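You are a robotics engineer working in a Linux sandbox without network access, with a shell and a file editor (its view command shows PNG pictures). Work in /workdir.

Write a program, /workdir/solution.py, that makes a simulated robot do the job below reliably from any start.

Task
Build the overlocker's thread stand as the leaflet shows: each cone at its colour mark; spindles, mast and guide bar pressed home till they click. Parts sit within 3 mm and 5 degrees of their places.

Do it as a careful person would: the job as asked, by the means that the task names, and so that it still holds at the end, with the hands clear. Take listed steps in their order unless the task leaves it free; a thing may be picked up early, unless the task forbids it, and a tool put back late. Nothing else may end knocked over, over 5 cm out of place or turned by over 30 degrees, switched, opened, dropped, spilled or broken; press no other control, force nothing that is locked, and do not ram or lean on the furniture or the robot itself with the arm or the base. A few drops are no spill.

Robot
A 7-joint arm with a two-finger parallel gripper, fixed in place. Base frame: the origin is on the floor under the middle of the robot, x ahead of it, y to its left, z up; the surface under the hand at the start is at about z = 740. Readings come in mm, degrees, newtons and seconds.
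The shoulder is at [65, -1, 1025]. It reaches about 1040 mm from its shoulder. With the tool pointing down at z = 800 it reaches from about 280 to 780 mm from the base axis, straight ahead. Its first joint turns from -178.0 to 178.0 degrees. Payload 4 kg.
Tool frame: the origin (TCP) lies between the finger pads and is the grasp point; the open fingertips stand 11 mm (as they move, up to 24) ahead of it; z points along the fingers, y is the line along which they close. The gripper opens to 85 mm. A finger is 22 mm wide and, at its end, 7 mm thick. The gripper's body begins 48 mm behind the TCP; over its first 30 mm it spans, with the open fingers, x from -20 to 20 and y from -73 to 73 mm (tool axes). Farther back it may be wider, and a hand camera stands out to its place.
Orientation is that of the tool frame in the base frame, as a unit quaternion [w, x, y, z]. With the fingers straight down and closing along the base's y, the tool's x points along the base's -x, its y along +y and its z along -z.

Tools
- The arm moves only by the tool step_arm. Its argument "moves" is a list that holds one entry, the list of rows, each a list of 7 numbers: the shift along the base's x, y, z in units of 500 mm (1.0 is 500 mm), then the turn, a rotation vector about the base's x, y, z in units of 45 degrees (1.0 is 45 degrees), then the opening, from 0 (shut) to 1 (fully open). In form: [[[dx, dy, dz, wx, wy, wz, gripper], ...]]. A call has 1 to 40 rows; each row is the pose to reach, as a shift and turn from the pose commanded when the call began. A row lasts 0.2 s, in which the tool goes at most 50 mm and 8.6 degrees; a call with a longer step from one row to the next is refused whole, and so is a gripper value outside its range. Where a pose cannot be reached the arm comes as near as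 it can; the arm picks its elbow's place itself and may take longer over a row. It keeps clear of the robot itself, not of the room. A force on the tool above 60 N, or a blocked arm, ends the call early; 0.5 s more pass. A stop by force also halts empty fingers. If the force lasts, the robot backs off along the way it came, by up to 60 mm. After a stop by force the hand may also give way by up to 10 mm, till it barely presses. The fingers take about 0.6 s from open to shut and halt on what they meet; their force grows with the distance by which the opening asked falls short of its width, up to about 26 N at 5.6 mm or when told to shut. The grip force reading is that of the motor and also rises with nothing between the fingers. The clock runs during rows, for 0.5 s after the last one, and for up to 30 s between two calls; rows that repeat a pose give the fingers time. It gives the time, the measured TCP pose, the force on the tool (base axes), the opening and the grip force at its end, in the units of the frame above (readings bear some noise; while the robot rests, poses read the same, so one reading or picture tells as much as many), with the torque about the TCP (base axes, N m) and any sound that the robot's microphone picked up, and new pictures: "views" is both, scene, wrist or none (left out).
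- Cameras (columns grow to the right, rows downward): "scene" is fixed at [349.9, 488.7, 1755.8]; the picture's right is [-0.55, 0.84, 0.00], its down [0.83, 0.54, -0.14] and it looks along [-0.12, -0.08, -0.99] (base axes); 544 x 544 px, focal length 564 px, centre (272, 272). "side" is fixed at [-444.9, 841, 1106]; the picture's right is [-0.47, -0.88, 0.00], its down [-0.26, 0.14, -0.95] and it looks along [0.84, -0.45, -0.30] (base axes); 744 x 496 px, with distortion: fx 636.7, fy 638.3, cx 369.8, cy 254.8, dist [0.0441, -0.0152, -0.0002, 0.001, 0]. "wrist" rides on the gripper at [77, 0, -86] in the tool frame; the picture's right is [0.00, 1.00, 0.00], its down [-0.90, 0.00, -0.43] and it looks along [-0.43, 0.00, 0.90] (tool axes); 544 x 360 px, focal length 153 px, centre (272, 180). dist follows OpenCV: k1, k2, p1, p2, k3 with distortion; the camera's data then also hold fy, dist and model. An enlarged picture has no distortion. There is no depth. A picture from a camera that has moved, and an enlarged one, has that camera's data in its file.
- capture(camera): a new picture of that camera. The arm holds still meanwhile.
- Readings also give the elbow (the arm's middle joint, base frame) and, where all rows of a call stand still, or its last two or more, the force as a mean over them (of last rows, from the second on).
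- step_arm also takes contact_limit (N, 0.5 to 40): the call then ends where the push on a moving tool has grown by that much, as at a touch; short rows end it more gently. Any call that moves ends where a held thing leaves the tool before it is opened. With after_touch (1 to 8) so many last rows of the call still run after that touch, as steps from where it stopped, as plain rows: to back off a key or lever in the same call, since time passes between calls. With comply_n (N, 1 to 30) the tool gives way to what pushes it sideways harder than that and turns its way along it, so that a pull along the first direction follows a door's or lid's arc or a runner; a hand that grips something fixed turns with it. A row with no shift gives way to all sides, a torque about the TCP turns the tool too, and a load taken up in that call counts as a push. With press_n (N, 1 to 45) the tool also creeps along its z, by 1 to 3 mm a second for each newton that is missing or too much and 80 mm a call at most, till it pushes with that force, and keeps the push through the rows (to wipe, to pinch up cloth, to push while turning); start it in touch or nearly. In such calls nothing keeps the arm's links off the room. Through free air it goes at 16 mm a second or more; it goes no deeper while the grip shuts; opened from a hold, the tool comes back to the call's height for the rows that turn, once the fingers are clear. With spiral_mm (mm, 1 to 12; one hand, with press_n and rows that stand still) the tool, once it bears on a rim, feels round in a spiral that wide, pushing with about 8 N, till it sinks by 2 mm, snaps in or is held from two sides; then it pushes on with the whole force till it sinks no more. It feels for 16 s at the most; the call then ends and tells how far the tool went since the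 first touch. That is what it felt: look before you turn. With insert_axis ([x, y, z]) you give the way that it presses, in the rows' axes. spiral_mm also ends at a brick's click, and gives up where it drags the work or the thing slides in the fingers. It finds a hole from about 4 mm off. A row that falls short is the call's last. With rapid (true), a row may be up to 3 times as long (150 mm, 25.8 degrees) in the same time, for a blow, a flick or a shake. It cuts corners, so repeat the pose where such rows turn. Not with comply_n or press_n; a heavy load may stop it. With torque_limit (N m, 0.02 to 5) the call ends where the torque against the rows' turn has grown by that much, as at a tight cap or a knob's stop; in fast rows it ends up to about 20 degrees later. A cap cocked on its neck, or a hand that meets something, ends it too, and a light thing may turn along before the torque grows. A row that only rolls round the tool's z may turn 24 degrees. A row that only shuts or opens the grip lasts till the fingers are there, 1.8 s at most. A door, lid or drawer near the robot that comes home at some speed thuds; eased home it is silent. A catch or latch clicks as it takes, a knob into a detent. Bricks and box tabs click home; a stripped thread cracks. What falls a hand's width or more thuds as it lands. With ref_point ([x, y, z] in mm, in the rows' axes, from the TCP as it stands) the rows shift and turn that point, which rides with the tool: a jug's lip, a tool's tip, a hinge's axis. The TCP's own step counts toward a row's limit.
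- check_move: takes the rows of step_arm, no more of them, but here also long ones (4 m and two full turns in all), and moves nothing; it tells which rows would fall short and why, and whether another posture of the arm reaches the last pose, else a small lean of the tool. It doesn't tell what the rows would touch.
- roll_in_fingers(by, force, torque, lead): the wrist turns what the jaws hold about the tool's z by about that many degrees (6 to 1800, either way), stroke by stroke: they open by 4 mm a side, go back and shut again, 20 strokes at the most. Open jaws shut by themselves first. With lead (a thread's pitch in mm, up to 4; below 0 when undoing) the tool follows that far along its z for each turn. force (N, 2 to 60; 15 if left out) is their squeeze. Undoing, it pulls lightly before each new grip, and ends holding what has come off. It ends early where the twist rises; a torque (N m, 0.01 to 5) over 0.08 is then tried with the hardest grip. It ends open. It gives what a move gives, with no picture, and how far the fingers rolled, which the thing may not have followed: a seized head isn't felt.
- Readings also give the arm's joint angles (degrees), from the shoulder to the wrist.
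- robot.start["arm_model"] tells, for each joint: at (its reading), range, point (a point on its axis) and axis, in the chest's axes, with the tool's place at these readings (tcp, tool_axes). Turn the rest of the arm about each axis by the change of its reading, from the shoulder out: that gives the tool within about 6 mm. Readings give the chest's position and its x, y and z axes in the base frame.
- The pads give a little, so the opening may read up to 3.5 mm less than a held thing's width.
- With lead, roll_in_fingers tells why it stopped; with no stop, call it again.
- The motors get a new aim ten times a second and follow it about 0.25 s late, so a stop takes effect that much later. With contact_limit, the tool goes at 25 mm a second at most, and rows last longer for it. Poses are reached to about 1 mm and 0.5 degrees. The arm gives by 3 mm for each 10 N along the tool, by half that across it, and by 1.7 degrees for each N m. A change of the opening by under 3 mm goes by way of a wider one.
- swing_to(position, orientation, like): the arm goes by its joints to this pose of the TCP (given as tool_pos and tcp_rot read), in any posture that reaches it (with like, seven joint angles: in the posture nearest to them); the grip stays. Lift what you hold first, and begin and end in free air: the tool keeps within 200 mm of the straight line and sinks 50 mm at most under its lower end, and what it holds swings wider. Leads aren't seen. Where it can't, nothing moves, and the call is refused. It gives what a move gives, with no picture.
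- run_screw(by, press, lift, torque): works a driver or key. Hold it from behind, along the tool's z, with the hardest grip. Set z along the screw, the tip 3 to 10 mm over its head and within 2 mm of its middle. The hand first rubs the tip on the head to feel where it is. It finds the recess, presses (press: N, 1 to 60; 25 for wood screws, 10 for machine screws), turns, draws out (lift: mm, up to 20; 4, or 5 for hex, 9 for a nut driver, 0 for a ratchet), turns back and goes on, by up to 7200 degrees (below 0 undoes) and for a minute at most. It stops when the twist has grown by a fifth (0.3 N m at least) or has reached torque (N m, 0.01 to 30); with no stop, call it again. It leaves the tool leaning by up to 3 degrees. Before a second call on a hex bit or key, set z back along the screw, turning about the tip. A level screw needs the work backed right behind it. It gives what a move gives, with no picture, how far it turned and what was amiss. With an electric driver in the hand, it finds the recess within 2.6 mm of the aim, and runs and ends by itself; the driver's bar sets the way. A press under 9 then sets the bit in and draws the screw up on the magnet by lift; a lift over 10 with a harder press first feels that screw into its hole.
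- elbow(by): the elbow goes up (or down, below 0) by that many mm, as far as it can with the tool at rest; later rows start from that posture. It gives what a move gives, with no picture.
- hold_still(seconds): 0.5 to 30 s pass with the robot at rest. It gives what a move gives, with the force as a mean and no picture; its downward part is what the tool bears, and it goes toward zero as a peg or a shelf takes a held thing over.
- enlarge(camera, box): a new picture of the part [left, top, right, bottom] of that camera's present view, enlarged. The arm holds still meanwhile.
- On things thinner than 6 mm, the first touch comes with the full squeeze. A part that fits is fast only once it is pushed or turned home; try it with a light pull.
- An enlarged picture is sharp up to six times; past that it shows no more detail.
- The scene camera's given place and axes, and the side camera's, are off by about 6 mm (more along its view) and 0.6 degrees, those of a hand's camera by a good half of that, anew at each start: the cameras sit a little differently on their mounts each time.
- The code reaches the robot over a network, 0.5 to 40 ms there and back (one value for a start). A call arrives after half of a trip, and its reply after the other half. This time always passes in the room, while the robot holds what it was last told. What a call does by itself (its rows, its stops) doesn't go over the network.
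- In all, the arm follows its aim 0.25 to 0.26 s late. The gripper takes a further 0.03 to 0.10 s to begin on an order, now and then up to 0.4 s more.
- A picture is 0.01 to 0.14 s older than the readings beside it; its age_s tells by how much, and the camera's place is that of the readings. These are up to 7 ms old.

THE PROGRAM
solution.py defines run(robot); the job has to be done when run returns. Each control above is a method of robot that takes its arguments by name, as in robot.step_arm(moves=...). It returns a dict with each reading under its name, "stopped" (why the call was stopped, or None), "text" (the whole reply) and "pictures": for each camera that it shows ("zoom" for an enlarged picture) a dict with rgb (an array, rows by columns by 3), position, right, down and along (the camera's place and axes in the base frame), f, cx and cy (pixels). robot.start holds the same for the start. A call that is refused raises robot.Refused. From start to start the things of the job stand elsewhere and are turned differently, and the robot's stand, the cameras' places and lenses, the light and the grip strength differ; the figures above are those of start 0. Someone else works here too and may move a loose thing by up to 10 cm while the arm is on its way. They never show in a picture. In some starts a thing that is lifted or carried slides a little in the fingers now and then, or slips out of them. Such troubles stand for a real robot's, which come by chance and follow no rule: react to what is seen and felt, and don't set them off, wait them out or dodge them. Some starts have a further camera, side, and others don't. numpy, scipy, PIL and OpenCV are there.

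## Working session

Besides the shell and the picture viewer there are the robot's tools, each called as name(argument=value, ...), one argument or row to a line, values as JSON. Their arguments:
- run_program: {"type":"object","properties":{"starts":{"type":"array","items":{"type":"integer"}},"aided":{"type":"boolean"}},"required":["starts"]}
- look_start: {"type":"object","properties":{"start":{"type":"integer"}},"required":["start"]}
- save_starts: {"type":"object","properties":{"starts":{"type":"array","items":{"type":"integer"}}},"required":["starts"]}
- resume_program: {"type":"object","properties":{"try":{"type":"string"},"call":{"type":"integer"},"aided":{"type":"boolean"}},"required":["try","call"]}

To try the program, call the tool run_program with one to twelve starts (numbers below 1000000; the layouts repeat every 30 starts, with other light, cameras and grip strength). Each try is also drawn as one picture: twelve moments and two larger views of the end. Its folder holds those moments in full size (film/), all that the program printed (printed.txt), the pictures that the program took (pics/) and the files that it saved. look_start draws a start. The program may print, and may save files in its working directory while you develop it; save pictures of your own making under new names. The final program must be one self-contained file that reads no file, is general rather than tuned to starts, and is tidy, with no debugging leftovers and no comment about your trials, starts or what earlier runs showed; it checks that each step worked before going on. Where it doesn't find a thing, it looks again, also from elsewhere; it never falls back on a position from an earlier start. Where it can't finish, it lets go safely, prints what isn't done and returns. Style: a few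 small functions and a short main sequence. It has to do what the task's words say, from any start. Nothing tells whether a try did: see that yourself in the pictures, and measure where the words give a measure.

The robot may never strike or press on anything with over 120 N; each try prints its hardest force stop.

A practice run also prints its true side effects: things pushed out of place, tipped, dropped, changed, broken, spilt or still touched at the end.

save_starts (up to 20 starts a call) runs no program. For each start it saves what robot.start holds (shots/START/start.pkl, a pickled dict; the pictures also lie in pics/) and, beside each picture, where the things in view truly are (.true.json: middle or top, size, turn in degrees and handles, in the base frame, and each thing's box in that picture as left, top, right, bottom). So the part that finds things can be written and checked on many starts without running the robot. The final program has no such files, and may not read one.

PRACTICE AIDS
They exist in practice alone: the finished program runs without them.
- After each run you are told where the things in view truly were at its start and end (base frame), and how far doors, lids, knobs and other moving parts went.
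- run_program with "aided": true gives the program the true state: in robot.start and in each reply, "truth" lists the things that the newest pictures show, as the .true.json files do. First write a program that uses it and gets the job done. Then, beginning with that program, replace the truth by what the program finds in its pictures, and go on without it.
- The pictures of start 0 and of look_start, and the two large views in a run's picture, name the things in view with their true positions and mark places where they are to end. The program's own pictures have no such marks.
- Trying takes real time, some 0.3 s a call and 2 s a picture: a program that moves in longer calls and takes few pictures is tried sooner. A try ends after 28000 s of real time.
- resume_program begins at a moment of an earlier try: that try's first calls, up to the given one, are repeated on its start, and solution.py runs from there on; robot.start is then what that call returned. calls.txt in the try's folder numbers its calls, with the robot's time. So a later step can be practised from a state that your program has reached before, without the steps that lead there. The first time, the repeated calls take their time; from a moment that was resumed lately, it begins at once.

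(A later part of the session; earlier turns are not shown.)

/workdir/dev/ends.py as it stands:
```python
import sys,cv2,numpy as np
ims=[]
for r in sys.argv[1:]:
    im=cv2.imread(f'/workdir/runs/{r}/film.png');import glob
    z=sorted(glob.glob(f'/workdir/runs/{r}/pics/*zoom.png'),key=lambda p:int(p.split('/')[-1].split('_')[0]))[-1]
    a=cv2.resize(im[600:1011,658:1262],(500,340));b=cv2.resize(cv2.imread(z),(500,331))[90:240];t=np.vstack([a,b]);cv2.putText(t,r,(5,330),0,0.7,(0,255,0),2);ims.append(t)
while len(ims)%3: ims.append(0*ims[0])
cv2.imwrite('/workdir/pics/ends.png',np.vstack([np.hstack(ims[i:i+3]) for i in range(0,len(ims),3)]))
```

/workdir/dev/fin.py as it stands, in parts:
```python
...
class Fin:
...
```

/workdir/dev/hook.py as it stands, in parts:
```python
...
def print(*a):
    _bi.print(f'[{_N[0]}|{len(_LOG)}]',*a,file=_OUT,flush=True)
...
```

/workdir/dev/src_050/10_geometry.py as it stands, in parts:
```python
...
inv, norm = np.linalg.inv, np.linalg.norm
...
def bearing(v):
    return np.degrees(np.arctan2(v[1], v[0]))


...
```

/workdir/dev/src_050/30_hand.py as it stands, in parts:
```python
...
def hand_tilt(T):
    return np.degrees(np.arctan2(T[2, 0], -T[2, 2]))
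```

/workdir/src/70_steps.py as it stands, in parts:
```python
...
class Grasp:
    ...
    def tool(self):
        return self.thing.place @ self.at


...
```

```bash
cd /workdir; python3 dev/ends.py 050_start83 050_start84 050_start85 050_start86 050_start87 050_start88 050_start89 050_start90 050_start91 050_start95 050_start96 050_start100; cat src/70_steps.py
```

```text
# ---------------------------------------------------------------- picking and placing

@dataclass
class Handling:
    grips: tuple        # (the fingertips' height over the part's foot, its width there), the best first
    depth: float        # how far up the finger pads the grip's middle lies
    entry: float        # the foot's height over the table where it first meets what takes it
    seat: float         # the foot's height when the part is home
    clicks: bool = False


SPINDLE_TOP, MAST_TOP = 86, 262
HANDLING = {
    'spindle': Handling(((38, 10), (48, 10), (22, 10), (2, 10)), 15, BASE_TOP, 12, clicks=True),
    'pad': Handling(((1.5, 54),), 6.5, SPINDLE_TOP, BASE_TOP),
    'adapter': Handling(((2, 38),), 11, SPINDLE_TOP, BASE_TOP + 8),
    'cone': Handling(((58, 44), (68, 43), (78, 41), (35, 48)), 8, SPINDLE_TOP, BASE_TOP + 8),
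    'mast': Handling(((170, 14), (120, 14), (70, 14), (225, 14), (20, 14)), 5, BASE_TOP, 12, clicks=True),
    'bar': Handling(((11.3, 32),), 7, MAST_TOP, MAST_TOP - 10, clicks=True),
}
# A squat part that is let go with a slight lean rights itself.
SET_DOWN_LEANS = {'spindle': (90,), 'pad': (0, 35), 'adapter': (0, 30, 40, 106), 'cone': (0, 94), 'mast': (90,),
                  'bar': (0, 30, 40, 90)}
FAR = 870   # beyond this the arm has so few ways to hold its hand that they are tried in finer steps
PRESS = 11
NUDGES = ((0, 0), (0, 0), (0, 1.3), (0, -1.3), (1.3, 0), (-1.3, 0), (0, 2.6), (0, -2.6))


@dataclass
class Grasp:
    thing: Thing
    at: np.ndarray      # the tool's pose in the frame of the part as it was seen
    hold: np.ndarray    # the part's pose in the tool frame, turned as it is to be built in
    width: float
    play: float         # by how much the open fingers are wider than the part
    dislike: float
    firm: bool = True   # good enough to lift the part by

    @property
    def tool(self):
        return self.thing.place @ self.at


def grasp_pose(point, low, depth, width, heading, tilt):
    """The tool's pose with the fingertips' lowest corner at height low and the pads centred on a point's vertical."""
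    t = np.radians(abs(tilt)) + 1e-6
    inset = (min(depth / np.tan(t), 22 / np.cos(t) - depth * np.tan(t)) - depth * np.tan(t)) / 2
    side = 1 if tilt >= 0 else -1
    T = hand_pose((*point[:2], low), heading, tilt) @ pose((11 * side, 0, -fingertip(width)))
    return pose(-side * inset * np.cross(Z, T[:3, 1])) @ T


def standing_grips(thing, height, width, way):
    """(tool pose, width, dislike) for taking a part that stands about upright, that far from the shoulder."""
    frame = tipped(thing.place[:3, 3], bearing(thing.place[:3, 2]), lean(thing.place))
    frame = frame @ pose(turn=-bearing(frame[:3, 0]) * Z)
    twists = range(-165, 166, 15) if thing.shape.round else bearing(thing.place[:3, 1]) - bearing(way) + np.r_[0, 180]
    choices = set(itertools.product(twists, range(-30, 51, 5)))
    if thing.shape.round and norm(way) > FAR:
        choices |= set(itertools.product(np.arange(-50, 51, 2.5), range(30, 66, 5)))
    for twist, tilt in sorted(choices):
        T = frame @ grasp_pose((0, 0), height, HANDLING[thing.kind].depth, width, bearing(way) + twist, tilt)
        yield T, width, 0.15 * abs(tilt - 15) + 0.03 * abs(wrap(twist))


def lying_grips(thing, height, width, _):
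    """(tool pose, width, dislike) for taking a part that lies, with the fingers slanted along its axis."""
    point = apply(thing.place, (height + HANDLING[thing.kind].depth) * Z)
    for heading, tilt in itertools.product(bearing(thing.place[:3, 2]) + np.r_[0, 180], (-30, -20, 0, 15, 30)):
        across = abs(hand_pose(point, heading, tilt)[:3, 1] @ thing.place[:3, :3])
        width = width if thing.shape.round else thing.shape.size[np.argmax(across)]
        sink = min(10, thing.shape.size[:2].min() / 2 - 1.5)
        yield grasp_pose(point, point[2] - sink, sink + 1.5, width, heading, tilt), width, 0.15 * abs(tilt + 30)


def edgewise_grips(thing, height, width, _):
    """(tool pose, width, dislike) for taking the guide bar by its hub, endwise or across, where it lies on its side."""
    for turn, slant in itertools.product((0, 180), (5, 20, 30)):
        t, heading = np.radians(slant), bearing(thing.place[:3, 2]) + turn
        point = apply(thing.place, (height + 11 / np.cos(t)) * Z)
        yield grasp_pose(point, point[2] - 7.5, 22 * np.sin(t), width, heading, slant if turn else -slant), width, t
        yield grasp_pose(thing.middle, thing.middle[2] - 3, 8, 20, heading + 90, slant - 5), 20, t


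def lengthwise_grips(thing):
    """(tool pose, width, dislike) for taking a short part by its two ends, where it lies close along something."""
    (width, _, length), axis = thing.shape.size, thing.place[:3, 2]
    frame = pose(thing.middle, (lean(thing.place) - 90) * unit(np.cross(Z, axis)))
    for side, tilt, inset in itertools.product((-90, 90), (-25, -10, -2, 2, 10, 25), (0.1, 0.35)):
        T = frame @ hand_pose(-min(7, width / 2 - 1.5) * Z, bearing(axis) + side, tilt)
        yield T @ pose((np.sign(tilt) * (11 - inset * width), 0, -fingertip(length))), length, 14 - 10 * inset


def has_failed(bench, T):
    """How often a grasp much like this one did not work out."""
    return sum(norm((T - bad)[:3, 3]) < 20 and abs(T[:3, 1] @ bad[:3, 1]) > 0.8 for bad in bench.failed)


def grasps(bench, thing, flipped=False):
    """The ways to take a thing; a spindle that lies may go in with either end."""
    seen = Thing(thing.kind, thing.place @ thing.shape.end_for_end()) if flipped else thing
    grips = standing_grips if lean(thing.place) < 45 else edgewise_grips if thing.kind == 'bar' else lying_grips
    ways = [(T, width, dislike + 3 * rank) for rank, grip in enumerate(HANDLING[thing.kind].grips)
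            for T, width, dislike in grips(seen, *grip, thing.middle - bench.arm.shoulder)]
    if thing.kind in ('spindle', 'adapter') and 85 < lean(thing.place) < 110 and not flipped:
        ways += lengthwise_grips(thing)
    for T, width, dislike in ways:
        at = inv(seen.place) @ T
        spin = bearing(at[:3, 1]) if thing.shape.round else 180 * (at[0, 1] < 0)
        dislike += 15 * has_failed(bench, T)
        for play in (min(14, 85 - width), 7):
            yield Grasp(thing, inv(thing.place) @ T, inv(at) @ pose(turn=spin * Z), width, play, dislike + 14 - play)
    if thing.kind == 'spindle' and lean(thing.place) > 45 and not flipped:
        yield from grasps(bench, thing, flipped=True)


def pinches(bench, thing):
    """The ways to get a lying part between the fingers at all, however askew; the deepest first."""
    skin, (width, _, length) = apply(thing.place, thing.shape.skin()), thing.shape.size
    headings = bearing(thing.place[:3, 2]) + np.array(sorted(range(0, 360, 15), key=lambda a: abs(wrap(4 * a))))
    for sink, share, heading in itertools.product((0.3, 0.1, -0.04), (0.5, 0.25, 0.75), headings):
        point = apply(thing.place, share * length * Z)
        along, across, _ = apply(inv(hand_pose(point, heading, 0)), skin).T
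        across = across[abs(along) < 22]
        span = 2 * round(np.ptp(across) / 2)
        for tilt, inset in itertools.product((0, 20, -15, 40), (0, -8.5, 8.5, -11, 11)) if span < 80 else ():
            T = grasp_pose(point, point[2] - sink * width, max(sink * width, 0) + 2, span, heading, tilt)
            T = T @ pose((inset, (across.min() + across.max()) / 2, 0))
            if not (tilt and inset) and has_failed(bench, T) < 2:
                yield Grasp(thing, inv(thing.place) @ T, inv(T) @ thing.place, span, 6, 0, firm=False)


def overhead(bench, T, hold):
    """About where the tool will be when it carries a part over everything, above T."""
    hang = max(27, -(T[:3, :3] @ hold[:3, 3])[2])
    return raised(T, max(40, bench.safe_height() - 27 + hang - T[2, 3]))


def strain(bench, T, hold):
    """How much the arm dislikes working at T: a straight or upturned wrist is a last resort."""
    ends = T, overhead(bench, T, hold)
    return next((cost for bend, cost in ((15, 0), (-60, 20 * (lean(T) > 125)))
                 if all(bench.arm.reaches(end, bend) for end in ends)), np.inf)


def best_placing(bench, thing, hold, width, target):
    """(merit, the hand's clearance, the part's turn) for the best way to bring a held part to a target pose."""
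    options = []
    for turn in np.arange(-165, 181, 15) if thing.shape.round else (0, 180):
        T = target @ pose(turn=turn * Z) @ inv(hold)
        cost = strain(bench, T, hold) if -35 < hand_tilt(T) < 75 and abs(T[2, 1]) < 0.3 else np.inf
        if cost < np.inf:
            room = bench.clearance(apply(T, hand_points(width + 7)), thing)
            options.append((min(room, 10) - 30 * (room < 0) - 0.02 * abs(turn) - cost, room, turn))
    return max(options, default=(-99, -99, 0))


def grasp_room(bench, grasp):
    return bench.clearance(apply(grasp.tool, hand_points(grasp.width + grasp.play)), grasp.thing)


def plan(bench, things, target, least=3):
    """The grasp that leaves most room, both where the part is and where it goes; None if there is too little."""
    best, merit, placings = None, -np.inf, {}
    for grasp in (g for thing in things for g in sorted(grasps(bench, thing), key=lambda g: g.dislike)):
        cost = grasp.dislike + (strain(bench, grasp.tool, grasp.hold) if 20 - grasp.dislike > merit else 0)
        room = grasp_room(bench, grasp) if 20 - cost > merit else least
        if room > least:
            key = tuple(grasp.hold.round(1).flat)
            if key not in placings:
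                placings[key] = best_placing(bench, grasp.thing, grasp.hold, grasp.width, target)
            if placings[key][1] > least and min(room, 10) + placings[key][0] - cost > merit:
                best, merit = grasp, min(room, 10) + placings[key][0] - cost
    return best


def plan_move(bench, thing, will_do):
    """A grasp and a free spot that will do for setting a part down elsewhere."""
    if any(strain(bench, g.tool, g.hold) < np.inf and grasp_room(bench, g) > 3 for g in grasps(bench, thing)):
        for angle in SET_DOWN_LEANS[thing.kind]:
            for spot in bench.free_spots(thing, angle) if angle < lean(thing.place) + 30 else []:
                grasp = plan(bench, [thing], spot)
                if grasp and will_do(spot):
                    return grasp, spot
    return None


def plan_own_move(bench, thing, target):
    """A grasp and a free spot that leave a part more upright, or such that it can be righted or go to its target."""
    def is_righted(spot):
        return lean(spot) < lean(thing.place) - 30

    def leads_on(spot):
        then, moved = bench.changed([thing]), Thing(thing.kind, spot)
        return plan(then, [moved], target) or lean(spot) > 45 and plan_move(then, moved, is_righted)

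    return plan_move(bench, thing, lambda spot: is_righted(spot) or leads_on(spot))


def plan_drag(bench, thing):
    """A pinch and a place for sliding a lying part away from what cannot be moved, and toward the table's middle."""
    skin = apply(thing.place, thing.shape.skin())
    fixed = bench.changed([t for t in bench.things if not t.built and t.kind != 'block'])

    def merit(shift):
        away = norm((thing.middle + shift - apply(bench.base.place, -120 * Y))[:2])
        return min(fixed.clearance((skin + shift) * (1, 1, 0) + (bench.room[2, 3] + 10) * Z), 25) - 0.15 * away

    def is_free(points, shift, least):
        return all(bench.clearance(points + share * shift, thing) > least for share in (1, 0.67, 0.33))

    shifts = [apply(pose(turn=turn * Z), by * X) for turn in range(0, 360, 30) for by in (15, 30, 60)]
    shifts = [s for s in sorted(shifts, key=merit, reverse=True) if merit(s) > merit(0) + 4 and is_free(skin, s, -3)]
    for pinch in pinches(bench, thing) if shifts and lean(thing.place) > 45 else ():
        if all(bench.arm.reaches(raised(pinch.tool, by)) for by in (0, 160)):
            hand = apply(pinch.tool, np.vstack([hand_points(pinch.width + pinch.play - by) for by in (0, 8)]))
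            for shift in shifts if bench.clearance(hand, thing) > 1.5 * (1 + has_failed(bench, pinch.tool)) else ():
                if is_free(hand, shift, 1.5) and bench.arm.reaches(pose(shift) @ pinch.tool):
                    return pinch, pose(shift) @ thing.place
    return None


def plan_room(bench, thing, target, rough=False):
    """The move that frees a part which is hemmed in or lies awkwardly: its own, or that of another in its way."""
    def in_the_way(other):
        return (other.top - bench.room[2, 3] + 40) / (other.gap(thing.middle[None] * (1, 1, 0))[0].clip(0) + 25)

    def own_move(then):
        return plan_drag(then, thing) if rough else plan_own_move(then, thing, target)

    def frees(gone, come=()):
        then = bench.changed(gone, come)
        return plan(then, [thing], target) or own_move(then)

    def moves():
        yield own_move(bench)
        others = [t for t in bench.things if t is not thing and t.quality and not t.built
                  and t.kind not in ('block', 'spindle')]
        others, enough = sorted(others, key=in_the_way, reverse=True)[:4], []
        for group in (group for count in (1, 2, 3, 4) for group in itertools.combinations(others, count)):
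            if not any(fewer < set(group) for fewer in enough) and frees(group):
                enough.append(set(group))
                for other in group:
                    yield plan_move(bench, other, lambda spot: frees(group, [Thing(other.kind, spot)]))

    return first(moves())


def look_round(bench, grasp):
    """From well above a part, looks whether it is still there and still free."""
    thing = grasp.thing
    picture = bench.arm.look(thing.middle * (1, 1, 0) + circle(190, bench.room[2, 3])[:, 0])
    bench.notice(picture, thing.middle, (140, 140), ('pad', 'adapter', 'cone'))
    if thing not in bench.things:
        raise Trouble(f'the {thing.kind} is no longer where it was')
    if grasp_room(bench, grasp) < -1:
        raise Trouble(f'something is in the way beside the {thing.kind}')


def aim_at(bench, thing):
    """From just above a part, measures its place, or that of the block in which it stands."""
    guide = (thing.kind == 'spindle' and not thing.astray and first(bench.of('block'))) or thing
    along, before = [t for t in bench.of('spindle') if guide is not thing and not t.astray], guide.place
    picture = bench.arm.look(apply(guide.place, guide.shape.corners() + 15 * np.sign(guide.shape.corners() - Z)))
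    if thing.astray:
        skin = apply(thing.place, thing.shape.skin())
        share = picture.shows(skin).mean()
        picture.screens.append(bench.base.screen)
        if picture.shows(skin).mean() < 0.6 * share:    # the base hides it; it was measured from the side
            return
    seen = bench.see_again(picture, guide)
    print('  aim', thing.kind, round(guide.quality, 2), (guide.place - before)[:3, 3])  #dbg
    for spindle in along:
        spindle.place, spindle.quality = guide.place @ inv(before) @ spindle.place, guide.quality
< truncated lines 275-293 >
...arm.aim], contact_limit=5):
        raise Trouble(f'the fingers met something beside the {thing.kind}')
    arm.settle(grasp.tool)
    bench.grasp = grasp
    arm.grip(0)
    print('  gripped', arm.width, arm.force, arm.reply['grasp_force'], arm.reply['joint angles'])  #dbg


def pick(bench, grasp):
    """Takes up a part; one that has fallen into its hole is pressed home there instead."""
    arm, thing = bench.arm, grasp.thing
    close_on(bench, grasp)
    if thing.kind == 'mast' and abs(arm.width - (24 - grasp.width)) < 2:    # it lies on its other face
        grasp.width, grasp.hold = 24 - grasp.width, grasp.hold @ pose(turn=90 * Z)
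    check_grip(bench)
    bench.failed.pop()
    bench.held, bench.hold = thing, inv(arm.tool) @ grasp.tool @ grasp.hold
    bench.things.remove(thing)
    if thing.kind == 'spindle' and not thing.astray:
        bench.unused_spindles, thing.astray = bench.unused_spindles - 1, True
    socket = bench.socket(thing) if HANDLING[thing.kind].clicks else None
    if socket is not None and seat(bench, arm.tool) == 'home':
        thing.place, thing.built = socket, True
        let_go(bench)
    else:
        arm.follow([raised(arm.aim, 25)], step=8)
        check_grip(bench)


def check_grip(bench):
    if not -5.5 < bench.arm.width - bench.grasp.width < 3.5:
        raise Trouble(f'the {bench.grasp.thing.kind} is not firmly in the fingers')


def foot_height(bench):
    return (bench.arm.tool @ bench.hold)[2, 3] - bench.room[2, 3]


def feel_fall(bench):
    """Touches the base lightly with the held part's foot, to learn by how much the part has slid down."""
    arm = bench.arm
    arm.follow([raised(arm.aim, -50)], step=1.3, contact_limit=3)
    fall = foot_height(bench) - BASE_TOP
    print('  FELT', round(fall, 1), arm.force, arm.reply['stopped'] is not None)  #dbg
    arm.follow([raised(arm.aim, 30)], step=10)
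    return fall


def slid(bench, hold, x):
    """A hold shifted (forward, sideways, down) and turned about the middle of the finger pads."""
    frame = pose(10 * Z, -hand_tilt(bench.arm.tool) * Y)
    return frame @ pose(x[:3], x[3:]) @ inv(frame) @ hold


def match_hold(bench, slides, felt=False):
    """(merit, hold) for the best match of the held part, near these (shift forward, fall, pitch) from its last hold."""
    arm, shape = bench.arm, bench.held.shape

    def guess(forward, fall, pitch):
        turned = slid(bench, bench.hold, (forward, 0, 0, 0, pitch, 0))
        return slid(bench, turned, (0, 0, fall + felt * (arm.tool @ (turned - bench.hold))[2, 3], 0, 0, 0))

    def refit(hold):
        x, quality, shown = fit(pictures, shape, lambda x, p: (p.camera, arm.tool @ slid(bench, hold, x)),
                                (2, 1, 0.2 if felt else 2, 0.5, 1.5, 0.5), 3)
        slide = slid(bench, hold, x) @ inv(bench.hold)
        weights = 60 / bench.grasp.width, 60 / bench.grasp.width, 1
        doubt = norm(arm.tool[:3, :3] @ slide[:3, 3] * weights) + 3 * norm(rotvec(slide))
        return quality * min(1, shown / 0.4) - doubt * (0.002 if felt else 0.004), slide @ bench.hold

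    guesses, frame = [guess(*slide) for slide in slides], shape.corners() + 8 * np.sign(shape.corners() - Z)
    frames = [frame, frame[::2] * (2, 2, 1)] if bench.held.kind == 'mast' else [frame]    # its foot is far away
    pictures = [arm.look(np.vstack([apply(arm.tool @ hold, frame) for hold in guesses])) for frame in frames]
    return max(map(refit, guesses), key=lambda match: match[0])


def measure_hold(bench, over_base=False, doubted=False):
    """Looks how the part sits in the fingers; if it isn't as it was, tries the ways it can have slid."""
    check_grip(bench)
    merit, hold = (0, None) if doubted else match_hold(bench, [(0, 0, 0)])
    first = merit  #dbg
    if merit < 0.76 and over_base:
        slides = itertools.product(range(-8, 9, 4), [feel_fall(bench)], np.arange(-15, 16, 1.5))
        merit, hold = match_hold(bench, slides, felt=True)
    elif merit < 0.76:
        merit, hold = match_hold(bench, itertools.product((-4, 0, 4), np.arange(-5, 31, 2.5), (-10, -4, 0, 4, 10)))
    E = hold @ inv(bench.hold)  #dbg
    print('  hold', E[:3, 3], rotvec(E), round(first, 2), round(merit, 2), bench.arm.width, 'SLID' * bool(norm(E[:3, 3]) > 3))  #dbg
    if merit < 0.5:
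        raise Trouble(f'it is not clear how the {bench.held.kind} sits in the fingers')
    bench.hold = hold


def lower(bench):
    """Lowers the held part till it meets something, slowly at the way in and at the seat."""
    arm, how, now = bench.arm, HANDLING[bench.held.kind], foot_height(bench)
    heights = np.r_[how.entry + 3:how.entry - 6:-1.3, how.entry - 6:how.seat + 3:-5, how.seat + 3:how.seat - 8:-1.3]
    arm.follow([raised(arm.aim, height - now) for height in heights if height < now], contact_limit=4)
    print('  down', (inv(bench.base.place) @ arm.tool @ bench.hold)[:3, 3], arm.force)  #dbg
    check_grip(bench)


def press(bench, goal):
    """Presses the held part down till it clicks or sinks, keeping the yielding arm over the goal, and eases off."""
    arm, start, eased = bench.arm, foot_height(bench), bench.arm.aim
    for _ in range(16):
        if arm.clicked or foot_height(bench) < start - 4:
            break
        if norm(arm.force) > PRESS:
            arm.follow([eased] * 3, step=3)
            break
        arm.follow([pose(0.6 * (goal - arm.tool)[:3, 3] * (1, 1, 0) - 1.4 * Z) @ arm.aim])
    print('  press', _, (inv(bench.base.place) @ arm.tool @ bench.hold)[:3, 3], arm.force)  #dbg
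    check_grip(bench)


def seat(bench, goal):
    """Lowers and presses the held part, and lifts it out again unless it went home: 'home', 'loose' or 'missed'."""
    arm, how = bench.arm, HANDLING[bench.held.kind]

    def is_deep():
        return foot_height(bench) < how.seat + 2.5

    def is_home():
        return arm.clicked if how.clicks else is_deep()

    arm.clicked = False
    for _ in range(3):
        lower(bench)
        met = foot_height(bench)
        if not is_home():
            press(bench, goal)
        if is_home():
            return 'home'
        if foot_height(bench) > met - 4:
            break
    deep = is_deep()
    held_fast = arm.follow([raised(arm.aim, how.entry + 10 - foot_height(bench))], step=1.5, contact_limit=6)
    if held_fast and not how.clicks:    # let go, it rights itself and slides down
        raise Trouble(f'the {bench.held.kind} binds on its spindle')
    return 'home' if held_fast and (deep or arm.clicked) else 'loose' if deep else 'missed'


def insert(bench, slot):
    """Brings the held part to its place and puts it in, feeling for the way."""
    arm, thing, grasp = bench.arm, bench.held, bench.grasp
    how, outcomes = HANDLING[thing.kind], []
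    over_base = how.entry == BASE_TOP

    def placing():
        _, room, turn = best_placing(bench, thing, bench.hold, grasp.width, bench.seat(thing.kind, slot))
        if room < -1:
            raise Trouble(f'the hand has no room to put the {thing.kind} in')
        return turn

    def at(height, x=0, y=0):
        return bench.base.place @ pose((slot + x, y, height), turn * Z) @ inv(bench.hold)

    plain = {'spindle': (np.sign(slot) * 87 - slot, 0), 'mast': (0, -20)}.get(thing.kind, (0, 0))
    turn = placing()
    bench.travel(arm.within_reach(overhead(bench, at(how.entry, 0, -100), bench.hold)))
    bench.find_base()
    bench.travel(at(how.entry + 30 + 40 * over_base, *plain))
    if over_base and arm.follow([at(how.entry + 30, *plain)], step=3, contact_limit=4):
        arm.follow([raised(arm.aim, 30)])
    print('  joints', arm.reply['joint angles'], 'turn', turn)  #dbg
    for nudge in NUDGES:
        measure_hold(bench, over_base, doubted=over_base and bool(outcomes))
        placing()
        arm.follow([at(how.entry + 30), at(how.entry + 10)])
        if not bench.check_base(slot, 0.6):
            raise Trouble('the base is no longer where it was')
        arm.settle(at(how.entry + 4, *nudge))
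        outcomes.append(seat(bench, at(how.seat, *nudge)))
        if 'home' in outcomes:
            if thing.kind == 'cone':    # it has some play on its adapter, so it is centred once more
                arm.settle(at(how.seat + 3.5))
                lower(bench)
            thing.place = bench.seat(thing.kind, slot)
            return
        arm.follow([at(how.entry + 30), at(how.entry + 30, *plain)])
        if outcomes.count('loose') == 2 and lean(thing.place) > 45:
            bench.hold, grasp.hold = (hold @ thing.shape.end_for_end() for hold in (bench.hold, grasp.hold))
            raise Trouble(f'this end of the {thing.kind} does not click')
    raise Trouble(f'the {thing.kind} does not go in')


def set_down(bench, place):
    """Lowers the held part to a pose on the table till it touches, and lets go."""
    arm, thing = bench.arm, bench.held
    bench.travel(raised(place, 45) @ inv(bench.hold))
    with contextlib.suppress(Trouble):
        measure_hold(bench)
    arm.settle(raised(place, 45) @ inv(bench.hold))
    arm.follow([raised(arm.aim, -60)], step=4, contact_limit=4)
    print('  set down', thing.kind, thing.shape.bottom(arm.tool @ bench.hold) - bench.room[2, 3])  #dbg
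    thing.place = place
    let_go(bench)


def let_go(bench):
    """Opens the fingers a little and lifts them clear of the part."""
    arm, thing = bench.arm, bench.held
    arm.follow([arm.tool])
    if lean(thing.place) > 45 and thing.shape.round:
        arm.grip(arm.width + 3.5)
        arm.call('hold_still', seconds=2)    # it comes to rest between the fingers instead of rolling off
    arm.grip(arm.width + 8)
    bench.things.append(thing)
    bench.held, thing.quality = None, 1
    arm.follow([drawn_up(arm.aim, max(30, thing.top + 45 - arm.tool[2, 3]))], step=15)


def drag(bench, pinch, place):
    """Slides a lying part over the table toward a place, as far as it goes freely."""
    arm, thing = bench.arm, pinch.thing
    close_on(bench, pinch)
    bench.hold = inv(arm.tool) @ thing.place
    arm.follow([pose((place - thing.place)[:3, 3] * (1, 1, 0) + Z) @ arm.aim], step=5, contact_limit=5)
    print('  dragged', apply(inv(bench.base.place), arm.tool[:3, 3]), arm.width, arm.force, arm.reply['stopped'])  #dbg
    bench.things.remove(thing)
    bench.held, thing.place = thing, arm.tool @ bench.hold
    let_go(bench)


def sits_at(thing, place):
    off = inv(place) @ thing.place
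    return norm(off[:2, 3]) < 3 and abs(off[2, 3]) < 5 and lean(off) < 5


def is_seen_in_place(bench, thing):
    picture = bench.arm.look(apply(thing.place, thing.shape.corners() * 1.15))
    place, quality = fit_free([picture], thing.shape, thing.place, 1.5, 3)
    print('  seat', (inv(thing.place) @ place)[:3, 3], round(lean(place), 1), round(quality, 2))  #dbg
    return quality > 0.55 and sits_at(thing, place)


def choose_move(bench, things, target):
    """The most careful next grasp toward getting one of these parts, and where it puts a part aside, if it does."""
    grasp = plan(bench, [t for t in things if t.astray], target) or plan(bench, things, target)
    move = (grasp, None) if grasp else first(plan_room(bench, thing, target) for thing in things)
    if not move:
        grasp = plan(bench, things, target, least=0)
        if not grasp or has_failed(bench, grasp.tool):
            move = first(plan_room(bench, thing, target, rough=True) for thing in things)
    return move or (grasp, None)


def fetch(bench, wanted):
    """Takes up a part so that it can go to its place; first makes room for that if need be."""
    for _ in range(9):
        bench.find_strays()
        things = bench.find(wanted)
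        grasp, spot = choose_move(bench, things, wanted.place)
        if not grasp:
            break
        thing = grasp.thing
        if spot is not None: print('  ASIDE' if grasp.firm else '  DRAG', thing.kind, thing.colour, apply(inv(bench.base.place), spot[:3, 3]), round(lean(spot)), round(bearing((inv(bench.base.place) @ spot)[:3, 2])))  #dbg
        if grasp.firm:
            pick(bench, grasp)
            if spot is None or thing.built:
                return thing
            set_down(bench, spot @ pose(turn=best_placing(bench, thing, bench.hold, grasp.width, spot)[2] * Z))
        else:
            drag(bench, grasp, spot)
        if thing in things:
            thing.quality = 0
    for thing in things:
        thing.quality = 0
    raise Trouble(f'the hand has no room to take the {wanted.kind}')


def is_done(bench, kind, slot):
    return any(sits_at(t, bench.seat(kind, slot)) for t in bench.of(kind, built=True))


def build_in(bench, kind, slot, colour):
    """One step of the leaflet: a part goes to its place, and is heard or seen to be there."""
    print('STEP', (kind, slot, colour), ' '.join(f'{t.kind[:2]}{t.colour if t.colour is not None else ""}{"" if t.quality else "?"}' for t in sorted(bench.things, key=lambda t: t.kind) if not t.built))  #dbg
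    wanted, clicks = Thing(kind, bench.seat(kind, slot), colour=colour), HANDLING[kind].clicks
    while not is_done(bench, kind, slot):
        thing = next((t for t in bench.find(wanted) if not clicks and sits_at(t, wanted.place)), None)
        if not thing:
            thing = fetch(bench, wanted)
            if thing.built:
                continue
            insert(bench, slot)
            let_go(bench)
            if not clicks and not is_seen_in_place(bench, thing):
                thing.quality = 0
                raise Trouble(f'the {kind} is not seen in its place')
        thing.place, thing.built = bench.seat(kind, slot), True


def is_entered(bench):
    """Whether the held part is already in its hole or on its post."""
    foot, kind = bench.arm.tool @ bench.hold, bench.held.kind
    return foot_height(bench) < HANDLING[kind].entry and any(norm((foot - T)[:2, 3]) < 15 for T in bench.seats(kind))


def recover(bench):
    """Gets the hand empty and clear after a mishap: a part stays where it has entered, or goes back to where it was."""
    arm, thing = bench.arm, bench.held
    print('  recover', arm.width, apply(inv(bench.base.place), arm.tool[:3, 3]), arm.reply['stopped'])  #dbg
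    for post in bench.of('spindle', built=True) + bench.of('mast', built=True):
        if arm.popped and norm((post.place - arm.tool)[:2, 3]) < 35:
            post.built, post.quality, post.astray = False, 0, True
    arm.popped = False
    arm.come_to_rest()
    if thing and arm.opening == 0 and not is_entered(bench):
        bench.failed.append(bench.grasp.tool)
        if arm.cramped:
            bench.straighten_arm()
        set_down(bench, bench.grasp.tool @ bench.grasp.hold)
    elif thing:
        thing.place, thing.astray, bench.held = pose((*arm.tool[:2, 3], bench.room[2, 3])), True, None
        bench.things.append(thing)
    if arm.opening == 0:
        arm.grip(max(arm.width, bench.grasp.width) + 8)
    arm.follow([raised(arm.aim, max(0, bench.safe_height() - arm.aim[2, 3]))], step=15)
    arm.grip(85)
```

View /workdir/pics/ends.png

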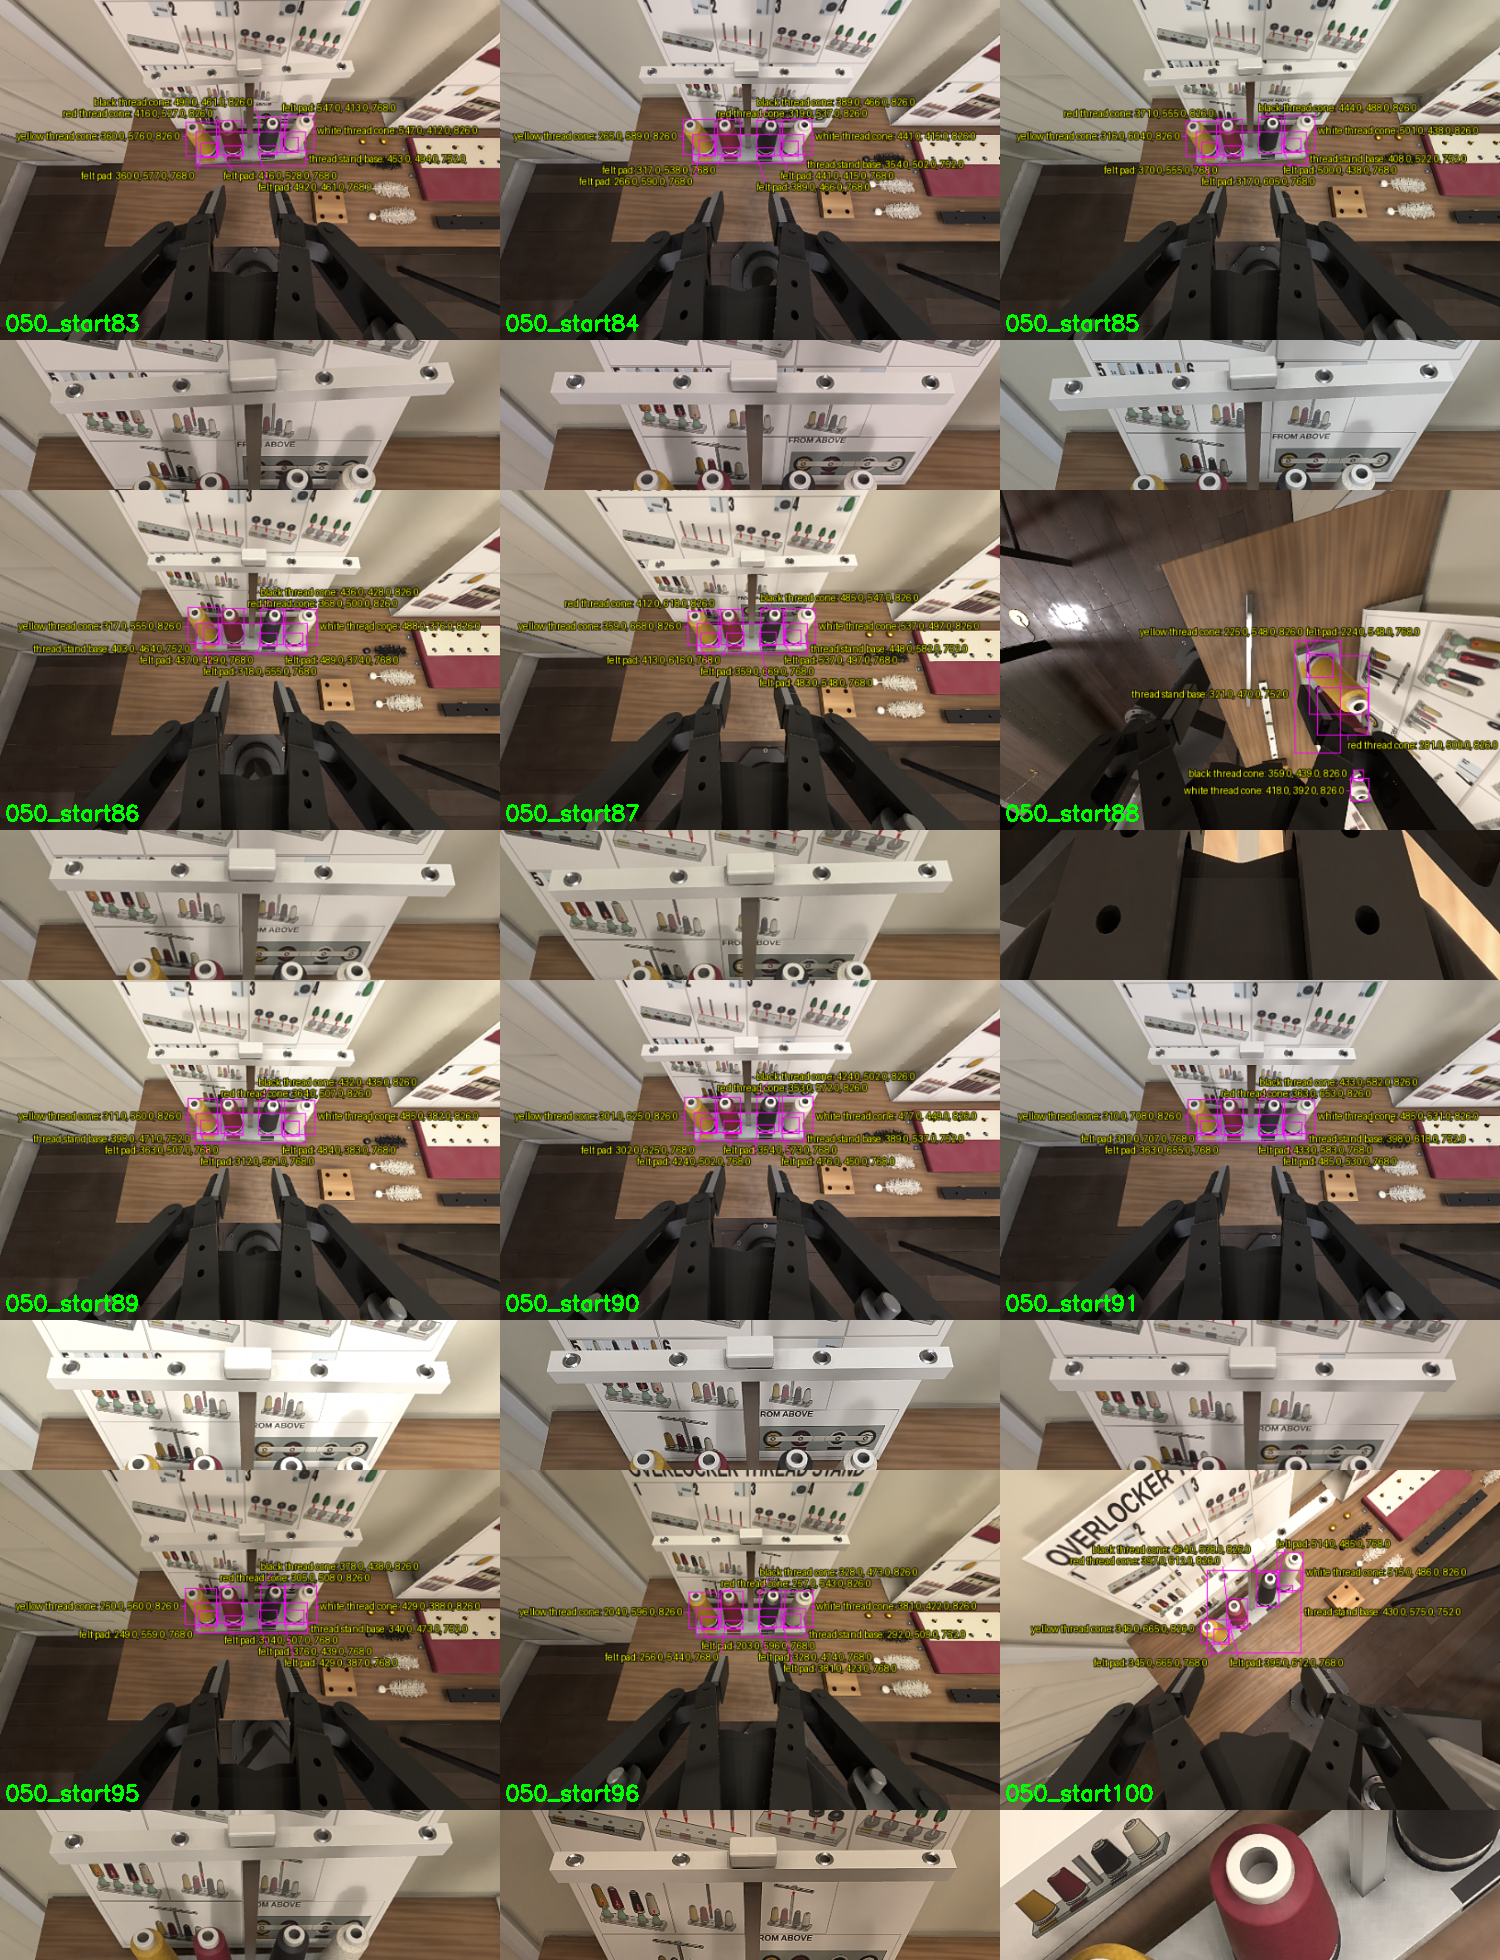

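```bash
cd /workdir; cat src/90_main.py; cat dev/fin.py; cat dev/mm.py; cat dev/t50.py
```

```text
# ---------------------------------------------------------------- the job

STEPS = [(kind, slot, mark if kind == 'cone' else None) for kind in ('spindle', 'pad', 'adapter', 'cone')
         for mark, slot in enumerate(HOLES)] + [('mast', 0, None), ('bar', 0, None)]


def persist(action, tries, remedy=None):
    """Does something; after a mishap, applies the remedy and tries again."""
    for attempt in range(tries):
        try:
            if attempt and remedy:
                remedy()
            return action()
        except Trouble as trouble:
            print('TROUBLE', trouble)  #dbg
            if attempt == tries - 1 or isinstance(trouble, Lost):
                raise
            print(f'Trying again: {trouble}.')


def survey(bench):
    bench.untouched = [bench.scan(spot) for spot in bench.survey_spots()]


def in_order(bench, steps):
    """The leaflet's order; of the cones the nearest goes first, so that none is carried over another."""
    way = {t.colour: norm(t.middle - apply(bench.base.place, -100 * Y)) for t in bench.of('cone')}
    return sorted(steps, key=lambda step: (list(HANDLING).index(step[0]), way.get(step[2], 0)))


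def inspect(bench):
    """From well clear of the stand, looks whether the cones, and the bar on its mast, are still in place."""
    doubted = bench.of('cone', built=True) + bench.of('bar', built=True)
    for tilts, turn in itertools.product(((45, 40, 50, 35), (30, 25)), (0, 40, -40)):
        if doubted:
            with contextlib.suppress(Trouble):
                bench.go_look(bench.base.middle + 120 * Z, 330, turn, tilts)
                doubted = [t for t in doubted if not is_seen_in_place(bench, t)]
    if doubted:
        raise Trouble('not seen in place: ' + ', '.join(t.kind for t in doubted))


def undone(bench, steps):
    return [step for step in steps if not (bench and is_done(bench, *step[:2]))]


def build(bench, steps):
    for step in undone(bench, steps):
        build_in(bench, *step)


def give_up(bench):
    """Leaves the hand empty and clear; a part that cannot be taken back is lowered onto what lies under it."""
    arm = bench.arm
    with contextlib.suppress(Trouble):
        persist(lambda: recover(bench), 3)
    with contextlib.suppress(Trouble):
        if bench.held:
            arm.follow([raised(arm.aim, bench.room[2, 3] - arm.aim[2, 3])], step=4, contact_limit=4)
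            bench.held.place = arm.tool @ bench.hold
            let_go(bench)


def run(robot):
    arm, bench = Arm(robot), None
    try:
        bench = persist(lambda: set_up(arm), 3)
        persist(lambda: survey(bench), 3, lambda: recover(bench))
        steps = in_order(bench, STEPS)
        steps = prepare(bench, steps)  #dbg
        for count in range(1, len(steps) + 1):
            persist(lambda: build(bench, steps[:count]), 8, lambda: recover(bench))
        persist(lambda: inspect(bench), 2, lambda: recover(bench))
        print('The thread stand is built.')
    except Trouble as trouble:
        if bench:
            give_up(bench)
        left = ', '.join(kind for kind, *_ in undone(bench, STEPS))
        print(f'Stopped: {trouble}. Not done:', left or 'the last check')


def prepare(bench, left): return left  #dbg
from env import *
from PIL import Image
import pickle
class Fin:
    def __init__(s,run,start):
        s.dir=f'/workdir/runs/{run}/pics/'; st=pickle.load(open(f'/workdir/shots/{start}/start.pkl','rb'))
        s.st=st; s.mount=mount_of(dict(start=st))
        s.ns=sorted(int(os.path.basename(f)[:3]) for f in glob.glob(s.dir+'*_zoom.png'))
        tr=json.load(open(f'/workdir/shots/{start}/pics/000_scene.true.json')); tr=tr if isinstance(tr,list) else tr['things']
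        b=[t for t in tr if 'base' in t['name']][0]; B=pose([*b['centre'][:2],740],b['yaw']*Z); s.trueB=B
        pics=[s.pic(n,85,np.eye(4)) for n in s.ns[:5]]
        best=None
        for B0 in (B,B@pose(turn=180*Z)):
            model=lambda x,p:(p.given@pose(x[:3],x[3:6]),B0@pose(x[6:9],x[9]*Z))
            x,q,sh=fit(pics,SHAPES['base'],model,(4,4,8,.5,.5,.5,10,10,1,2),10)
            if not best or q>best[0]: best=(q,pose(x[:3],x[3:6]),model(x,pics[0])[1],x)
        s.q,s.C,s.B,s.x=best
    def data(s,n):
        d=json.load(open(s.dir+f'{n:03d}_zoom.json')); d['rgb']=np.array(Image.open(s.dir+f'{n:03d}_zoom.png').convert('RGB')); return d
    def tool(s,n): return camera_pose(s.data(n))@inv(s.mount)
    def pic(s,n,w,C=None):
        return Picture(s.data(n),s.C if C is None else C,[(s.tool(n),*b) for b in hand_boxes(w-2.5)[:-3]])
import os
import sys
from PIL import Image, ImageDraw
run=sys.argv[1]; s=float(sys.argv[2]); cols=int(sys.argv[3]); ns=sys.argv[4:]
ims=[Image.open(f'/workdir/runs/{run}/pics/{int(n):03d}_zoom.png') for n in ns]
W,H=int(544*s),int(360*s)
o=Image.new('RGB',(W*cols,H*((len(ns)+cols-1)//cols)))
for k,i in enumerate(ims):
    i=i.resize((W,H),Image.LANCZOS); ImageDraw.Draw(i).text((3,3),ns[k],fill=(255,255,0)); o.paste(i,((k%cols)*W,(k//cols)*H))
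o.save('/workdir/pics/a.png')
from fin import *
F=Fin('045_start70',70); print(F.q,F.x)
for n in [n for n in F.ns if n>=576]:
    T=F.tool(n); L=inv(F.B)@T; print(n,L[:3,3],round(hand_tilt(T),1),round(bearing(L[:3,1]),1),round(T[2,1],3), norm(T[:2,3]).round())
```

save_starts(
  starts=[88,100],
)

```text
shots/88: start.pkl, pics/000_scene.true.json, pics/000_wrist.true.json, pics/000_side.true.json
shots/100: start.pkl, pics/000_scene.true.json, pics/000_wrist.true.json, pics/000_side.true.json
```

```bash
cd /workdir; ls runs/050_start88 | head; grep -n -i "click" runs/050_start88/calls.txt | head -20; sed -n 520,640p runs/050_start88/calls.txt | cut -c1-200
```

```text
calls.txt
film
film.png
pics
printed.txt
solution.py
520 708.2 s step_arm
521 709.0 s step_arm
522 709.7 s step_arm
523 710.4 s step_arm
524 711.1 s step_arm
525 711.9 s step_arm
526 712.6 s step_arm
527 713.3 s step_arm
528 714.1 s step_arm
529 714.8 s step_arm
530 716.3 s step_arm
531 717.1 s step_arm
532 718.2 s step_arm
533 719.7 s step_arm
534 719.8 s enlarge
535 719.8 s enlarge
536 722.5 s step_arm
537 722.6 s enlarge
538 723.3 s step_arm
539 724.1 s step_arm
540 725.4 s step_arm
541 726.4 s step_arm
542 727.3 s step_arm
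543 728.0 s step_arm
544 729.0 s step_arm
545 729.9 s step_arm
546 730.8 s step_arm
547 731.7 s step_arm
548 732.5 s step_arm
549 733.4 s step_arm
550 734.3 s step_arm
551 735.3 s step_arm
552 736.2 s step_arm
553 737.1 s step_arm
554 738.1 s step_arm
555 739.0 s step_arm
556 739.9 s step_arm
557 740.9 s step_arm
558 741.8 s step_arm
559 742.7 s step_arm
560 743.6 s step_arm
561 744.6 s step_arm
562 745.5 s step_arm
563 746.4 s step_arm
564 747.4 s step_arm
565 748.5 s step_arm
566 749.8 s step_arm
567 758.4 s step_arm
568 759.9 s step_arm
569 759.9 s enlarge
570 759.9 s enlarge
571 763.3 s step_arm
572 763.3 s enlarge
573 764.9 s step_arm
574 765.9 s step_arm
575 766.8 s step_arm
576 767.7 s step_arm
577 768.7 s step_arm
578 769.6 s step_arm
579 770.5 s step_arm
580 771.5 s step_arm
581 772.4 s step_arm
582 773.3 s step_arm
583 774.2 s step_arm
584 775.2 s step_arm
585 776.1 s step_arm
586 777.0 s step_arm
587 778.0 s step_arm
588 778.9 s step_arm
589 779.8 s step_arm
590 780.8 s step_arm
591 781.7 s step_arm
592 782.6 s step_arm
593 784.3 s step_arm
594 785.8 s step_arm
595 794.3 s step_arm
596 795.9 s step_arm
597 795.9 s enlarge
598 795.9 s enlarge
599 798.9 s step_arm
600 798.9 s enlarge
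601 800.8 s step_arm
602 801.7 s step_arm
603 802.7 s step_arm
604 803.8 s step_arm
605 804.7 s step_arm
606 805.7 s step_arm
607 806.6 s step_arm
608 807.5 s step_arm
609 808.5 s step_arm
610 809.4 s step_arm
611 810.3 s step_arm
612 811.2 s step_arm
613 812.2 s step_arm
614 813.1 s step_arm
615 814.0 s step_arm
616 815.0 s step_arm
617 815.9 s step_arm
618 816.8 s step_arm
619 817.8 s step_arm
620 818.7 s step_arm
621 820.4 s step_arm
622 821.8 s step_arm
623 830.3 s step_arm
624 831.9 s step_arm
625 831.9 s enlarge
626 831.9 s enlarge
627 834.8 s step_arm
628 834.8 s enlarge
629 836.2 s step_arm
630 837.1 s step_arm
631 838.1 s step_arm
632 839.4 s step_arm
633 840.3 s step_arm
634 841.3 s step_arm
635 842.2 s step_arm
636 843.1 s step_arm
637 844.1 s step_arm
638 845.0 s step_arm
639 845.9 s step_arm
640 846.9 s step_arm
```

```bash
cd /workdir/dev; cat > t60.py <<'E'
from fin import *
F=Fin('050_start88',88); print(F.q,F.x)
calls=[int(l.split()[0]) for l in open('/workdir/runs/050_start88/calls.txt') if 'enlarge' in l]
for n,c in zip(F.ns,calls):
    if 490<c<900:
        T=F.tool(n); L=inv(F.B)@T; print(n,c,L[:3,3],round(hand_tilt(T),1),round(bearing(L[:3,1]),1),round(T[2,1],3), norm(T[:2,3]).round())
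E
python3 t60.py; sed -n 270,296p ../src/70_steps.py; grep -n "mast" ../src/20_shapes.py ../src/40_vision.py ../src/60_bench.py
```

```text
0.9780329505741387 [ 1.22  0.87  1.47  0.3   0.01 -0.02 -0.63 -0.62  0.33 -0.48]
            return
    seen = bench.see_again(picture, guide)
    print('  aim', thing.kind, round(guide.quality, 2), (guide.place - before)[:3, 3])  #dbg
    for spindle in along:
        spindle.place, spindle.quality = guide.place @ inv(before) @ spindle.place, guide.quality
    if not seen:
        raise Trouble(f'the {thing.kind} is no longer where it was')


def close_on(bench, grasp):
    """Comes down on a part, looking on the way whether it is still there, and shuts the fingers."""
    arm, thing = bench.arm, grasp.thing
    over = thing.top - grasp.tool[2, 3] + 32
    bench.straighten_arm()
    bench.failed.append(grasp.tool)    # till it is known to hold the part
    arm.opening = grasp.width + grasp.play
    print('  pick', thing.kind, apply(inv(bench.base.place), thing.middle), 'tilt', round(hand_tilt(grasp.tool)), 'twist', round(arm.twist(grasp.tool)), 'w', grasp.width, grasp.play, 'room', round(grasp_room(bench, grasp)))  #dbg
    bench.travel(raised(grasp.tool, max(over + 25, bench.safe_height() - grasp.tool[2, 3])))
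    look_round(bench, grasp)
    bench.travel(raised(grasp.tool, over + 25))
    aim_at(bench, thing)
    arm.settle(drawn_up(grasp.tool, over))
    thing.quality = 0
    if arm.follow([pose((grasp.tool - arm.tool)[:3, 3]) @ arm.aim], contact_limit=5):
        raise Trouble(f'the fingers met something beside the {thing.kind}')
    arm.settle(grasp.tool)
    bench.grasp = grasp
../src/20_shapes.py:91:    'mast': Shape((14, 10, 250), [cuboid(14, 10, 250, spacing=40)]),
../src/60_bench.py:10:    'mast': (90, 10, np.arange(0, 180, 1.5)),
../src/60_bench.py:15:         'mast': (90, 70, 45), 'bar': (0, 90)}
../src/60_bench.py:24:    'mast': (line((0, 5, 0), (0, 5, 250)), (-1.6, -0.2, -0.25), (1, 0.2, 0.25)),
../src/60_bench.py:264:        for thing in sorted(loose, key=lambda t: (not t.quality, not t.astray, t.kind == 'pad', t.kind == 'mast',
../src/60_bench.py:315:        turns = {'mast': (90, -90), 'bar': (0, 180)}.get(thing.kind, (0,) if angle < 45 else (180, 90, -90, 0))
../src/60_bench.py:332:        return [self.seat(kind, slot) for slot in ((0,) if kind in ('mast', 'bar') else HOLES)]Traceback (most recent call last):
  File "/workdir/dev/t60.py", line 6, in <module>
    T=F.tool(n); L=inv(F.B)@T; print(n,c,L[:3,3],round(hand_tilt(T),1),round(bearing(L[:3,1]),1),round(T[2,1],3), norm(T[:2,3]).round())
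  File "/workdir/dev/fin.py", line 20, in tool
    def tool(s,n): return camera_pose(s.data(n))@inv(s.mount)
                                      ~~~~~~^^^
  File "/workdir/dev/fin.py", line 19, in data
    d=json.load(open(s.dir+f'{n:03d}_zoom.json')); d['rgb']=np.array(Image.open(s.dir+f'{n:03d}_zoom.png').convert('RGB')); return d
                ~~~~^^^^^^^^^^^^^^^^^^^^^^^^^^^^
FileNotFoundError: [Errno 2] No such file or directory: '/workdir/runs/050_start88/pics/161_zoom.json'
```

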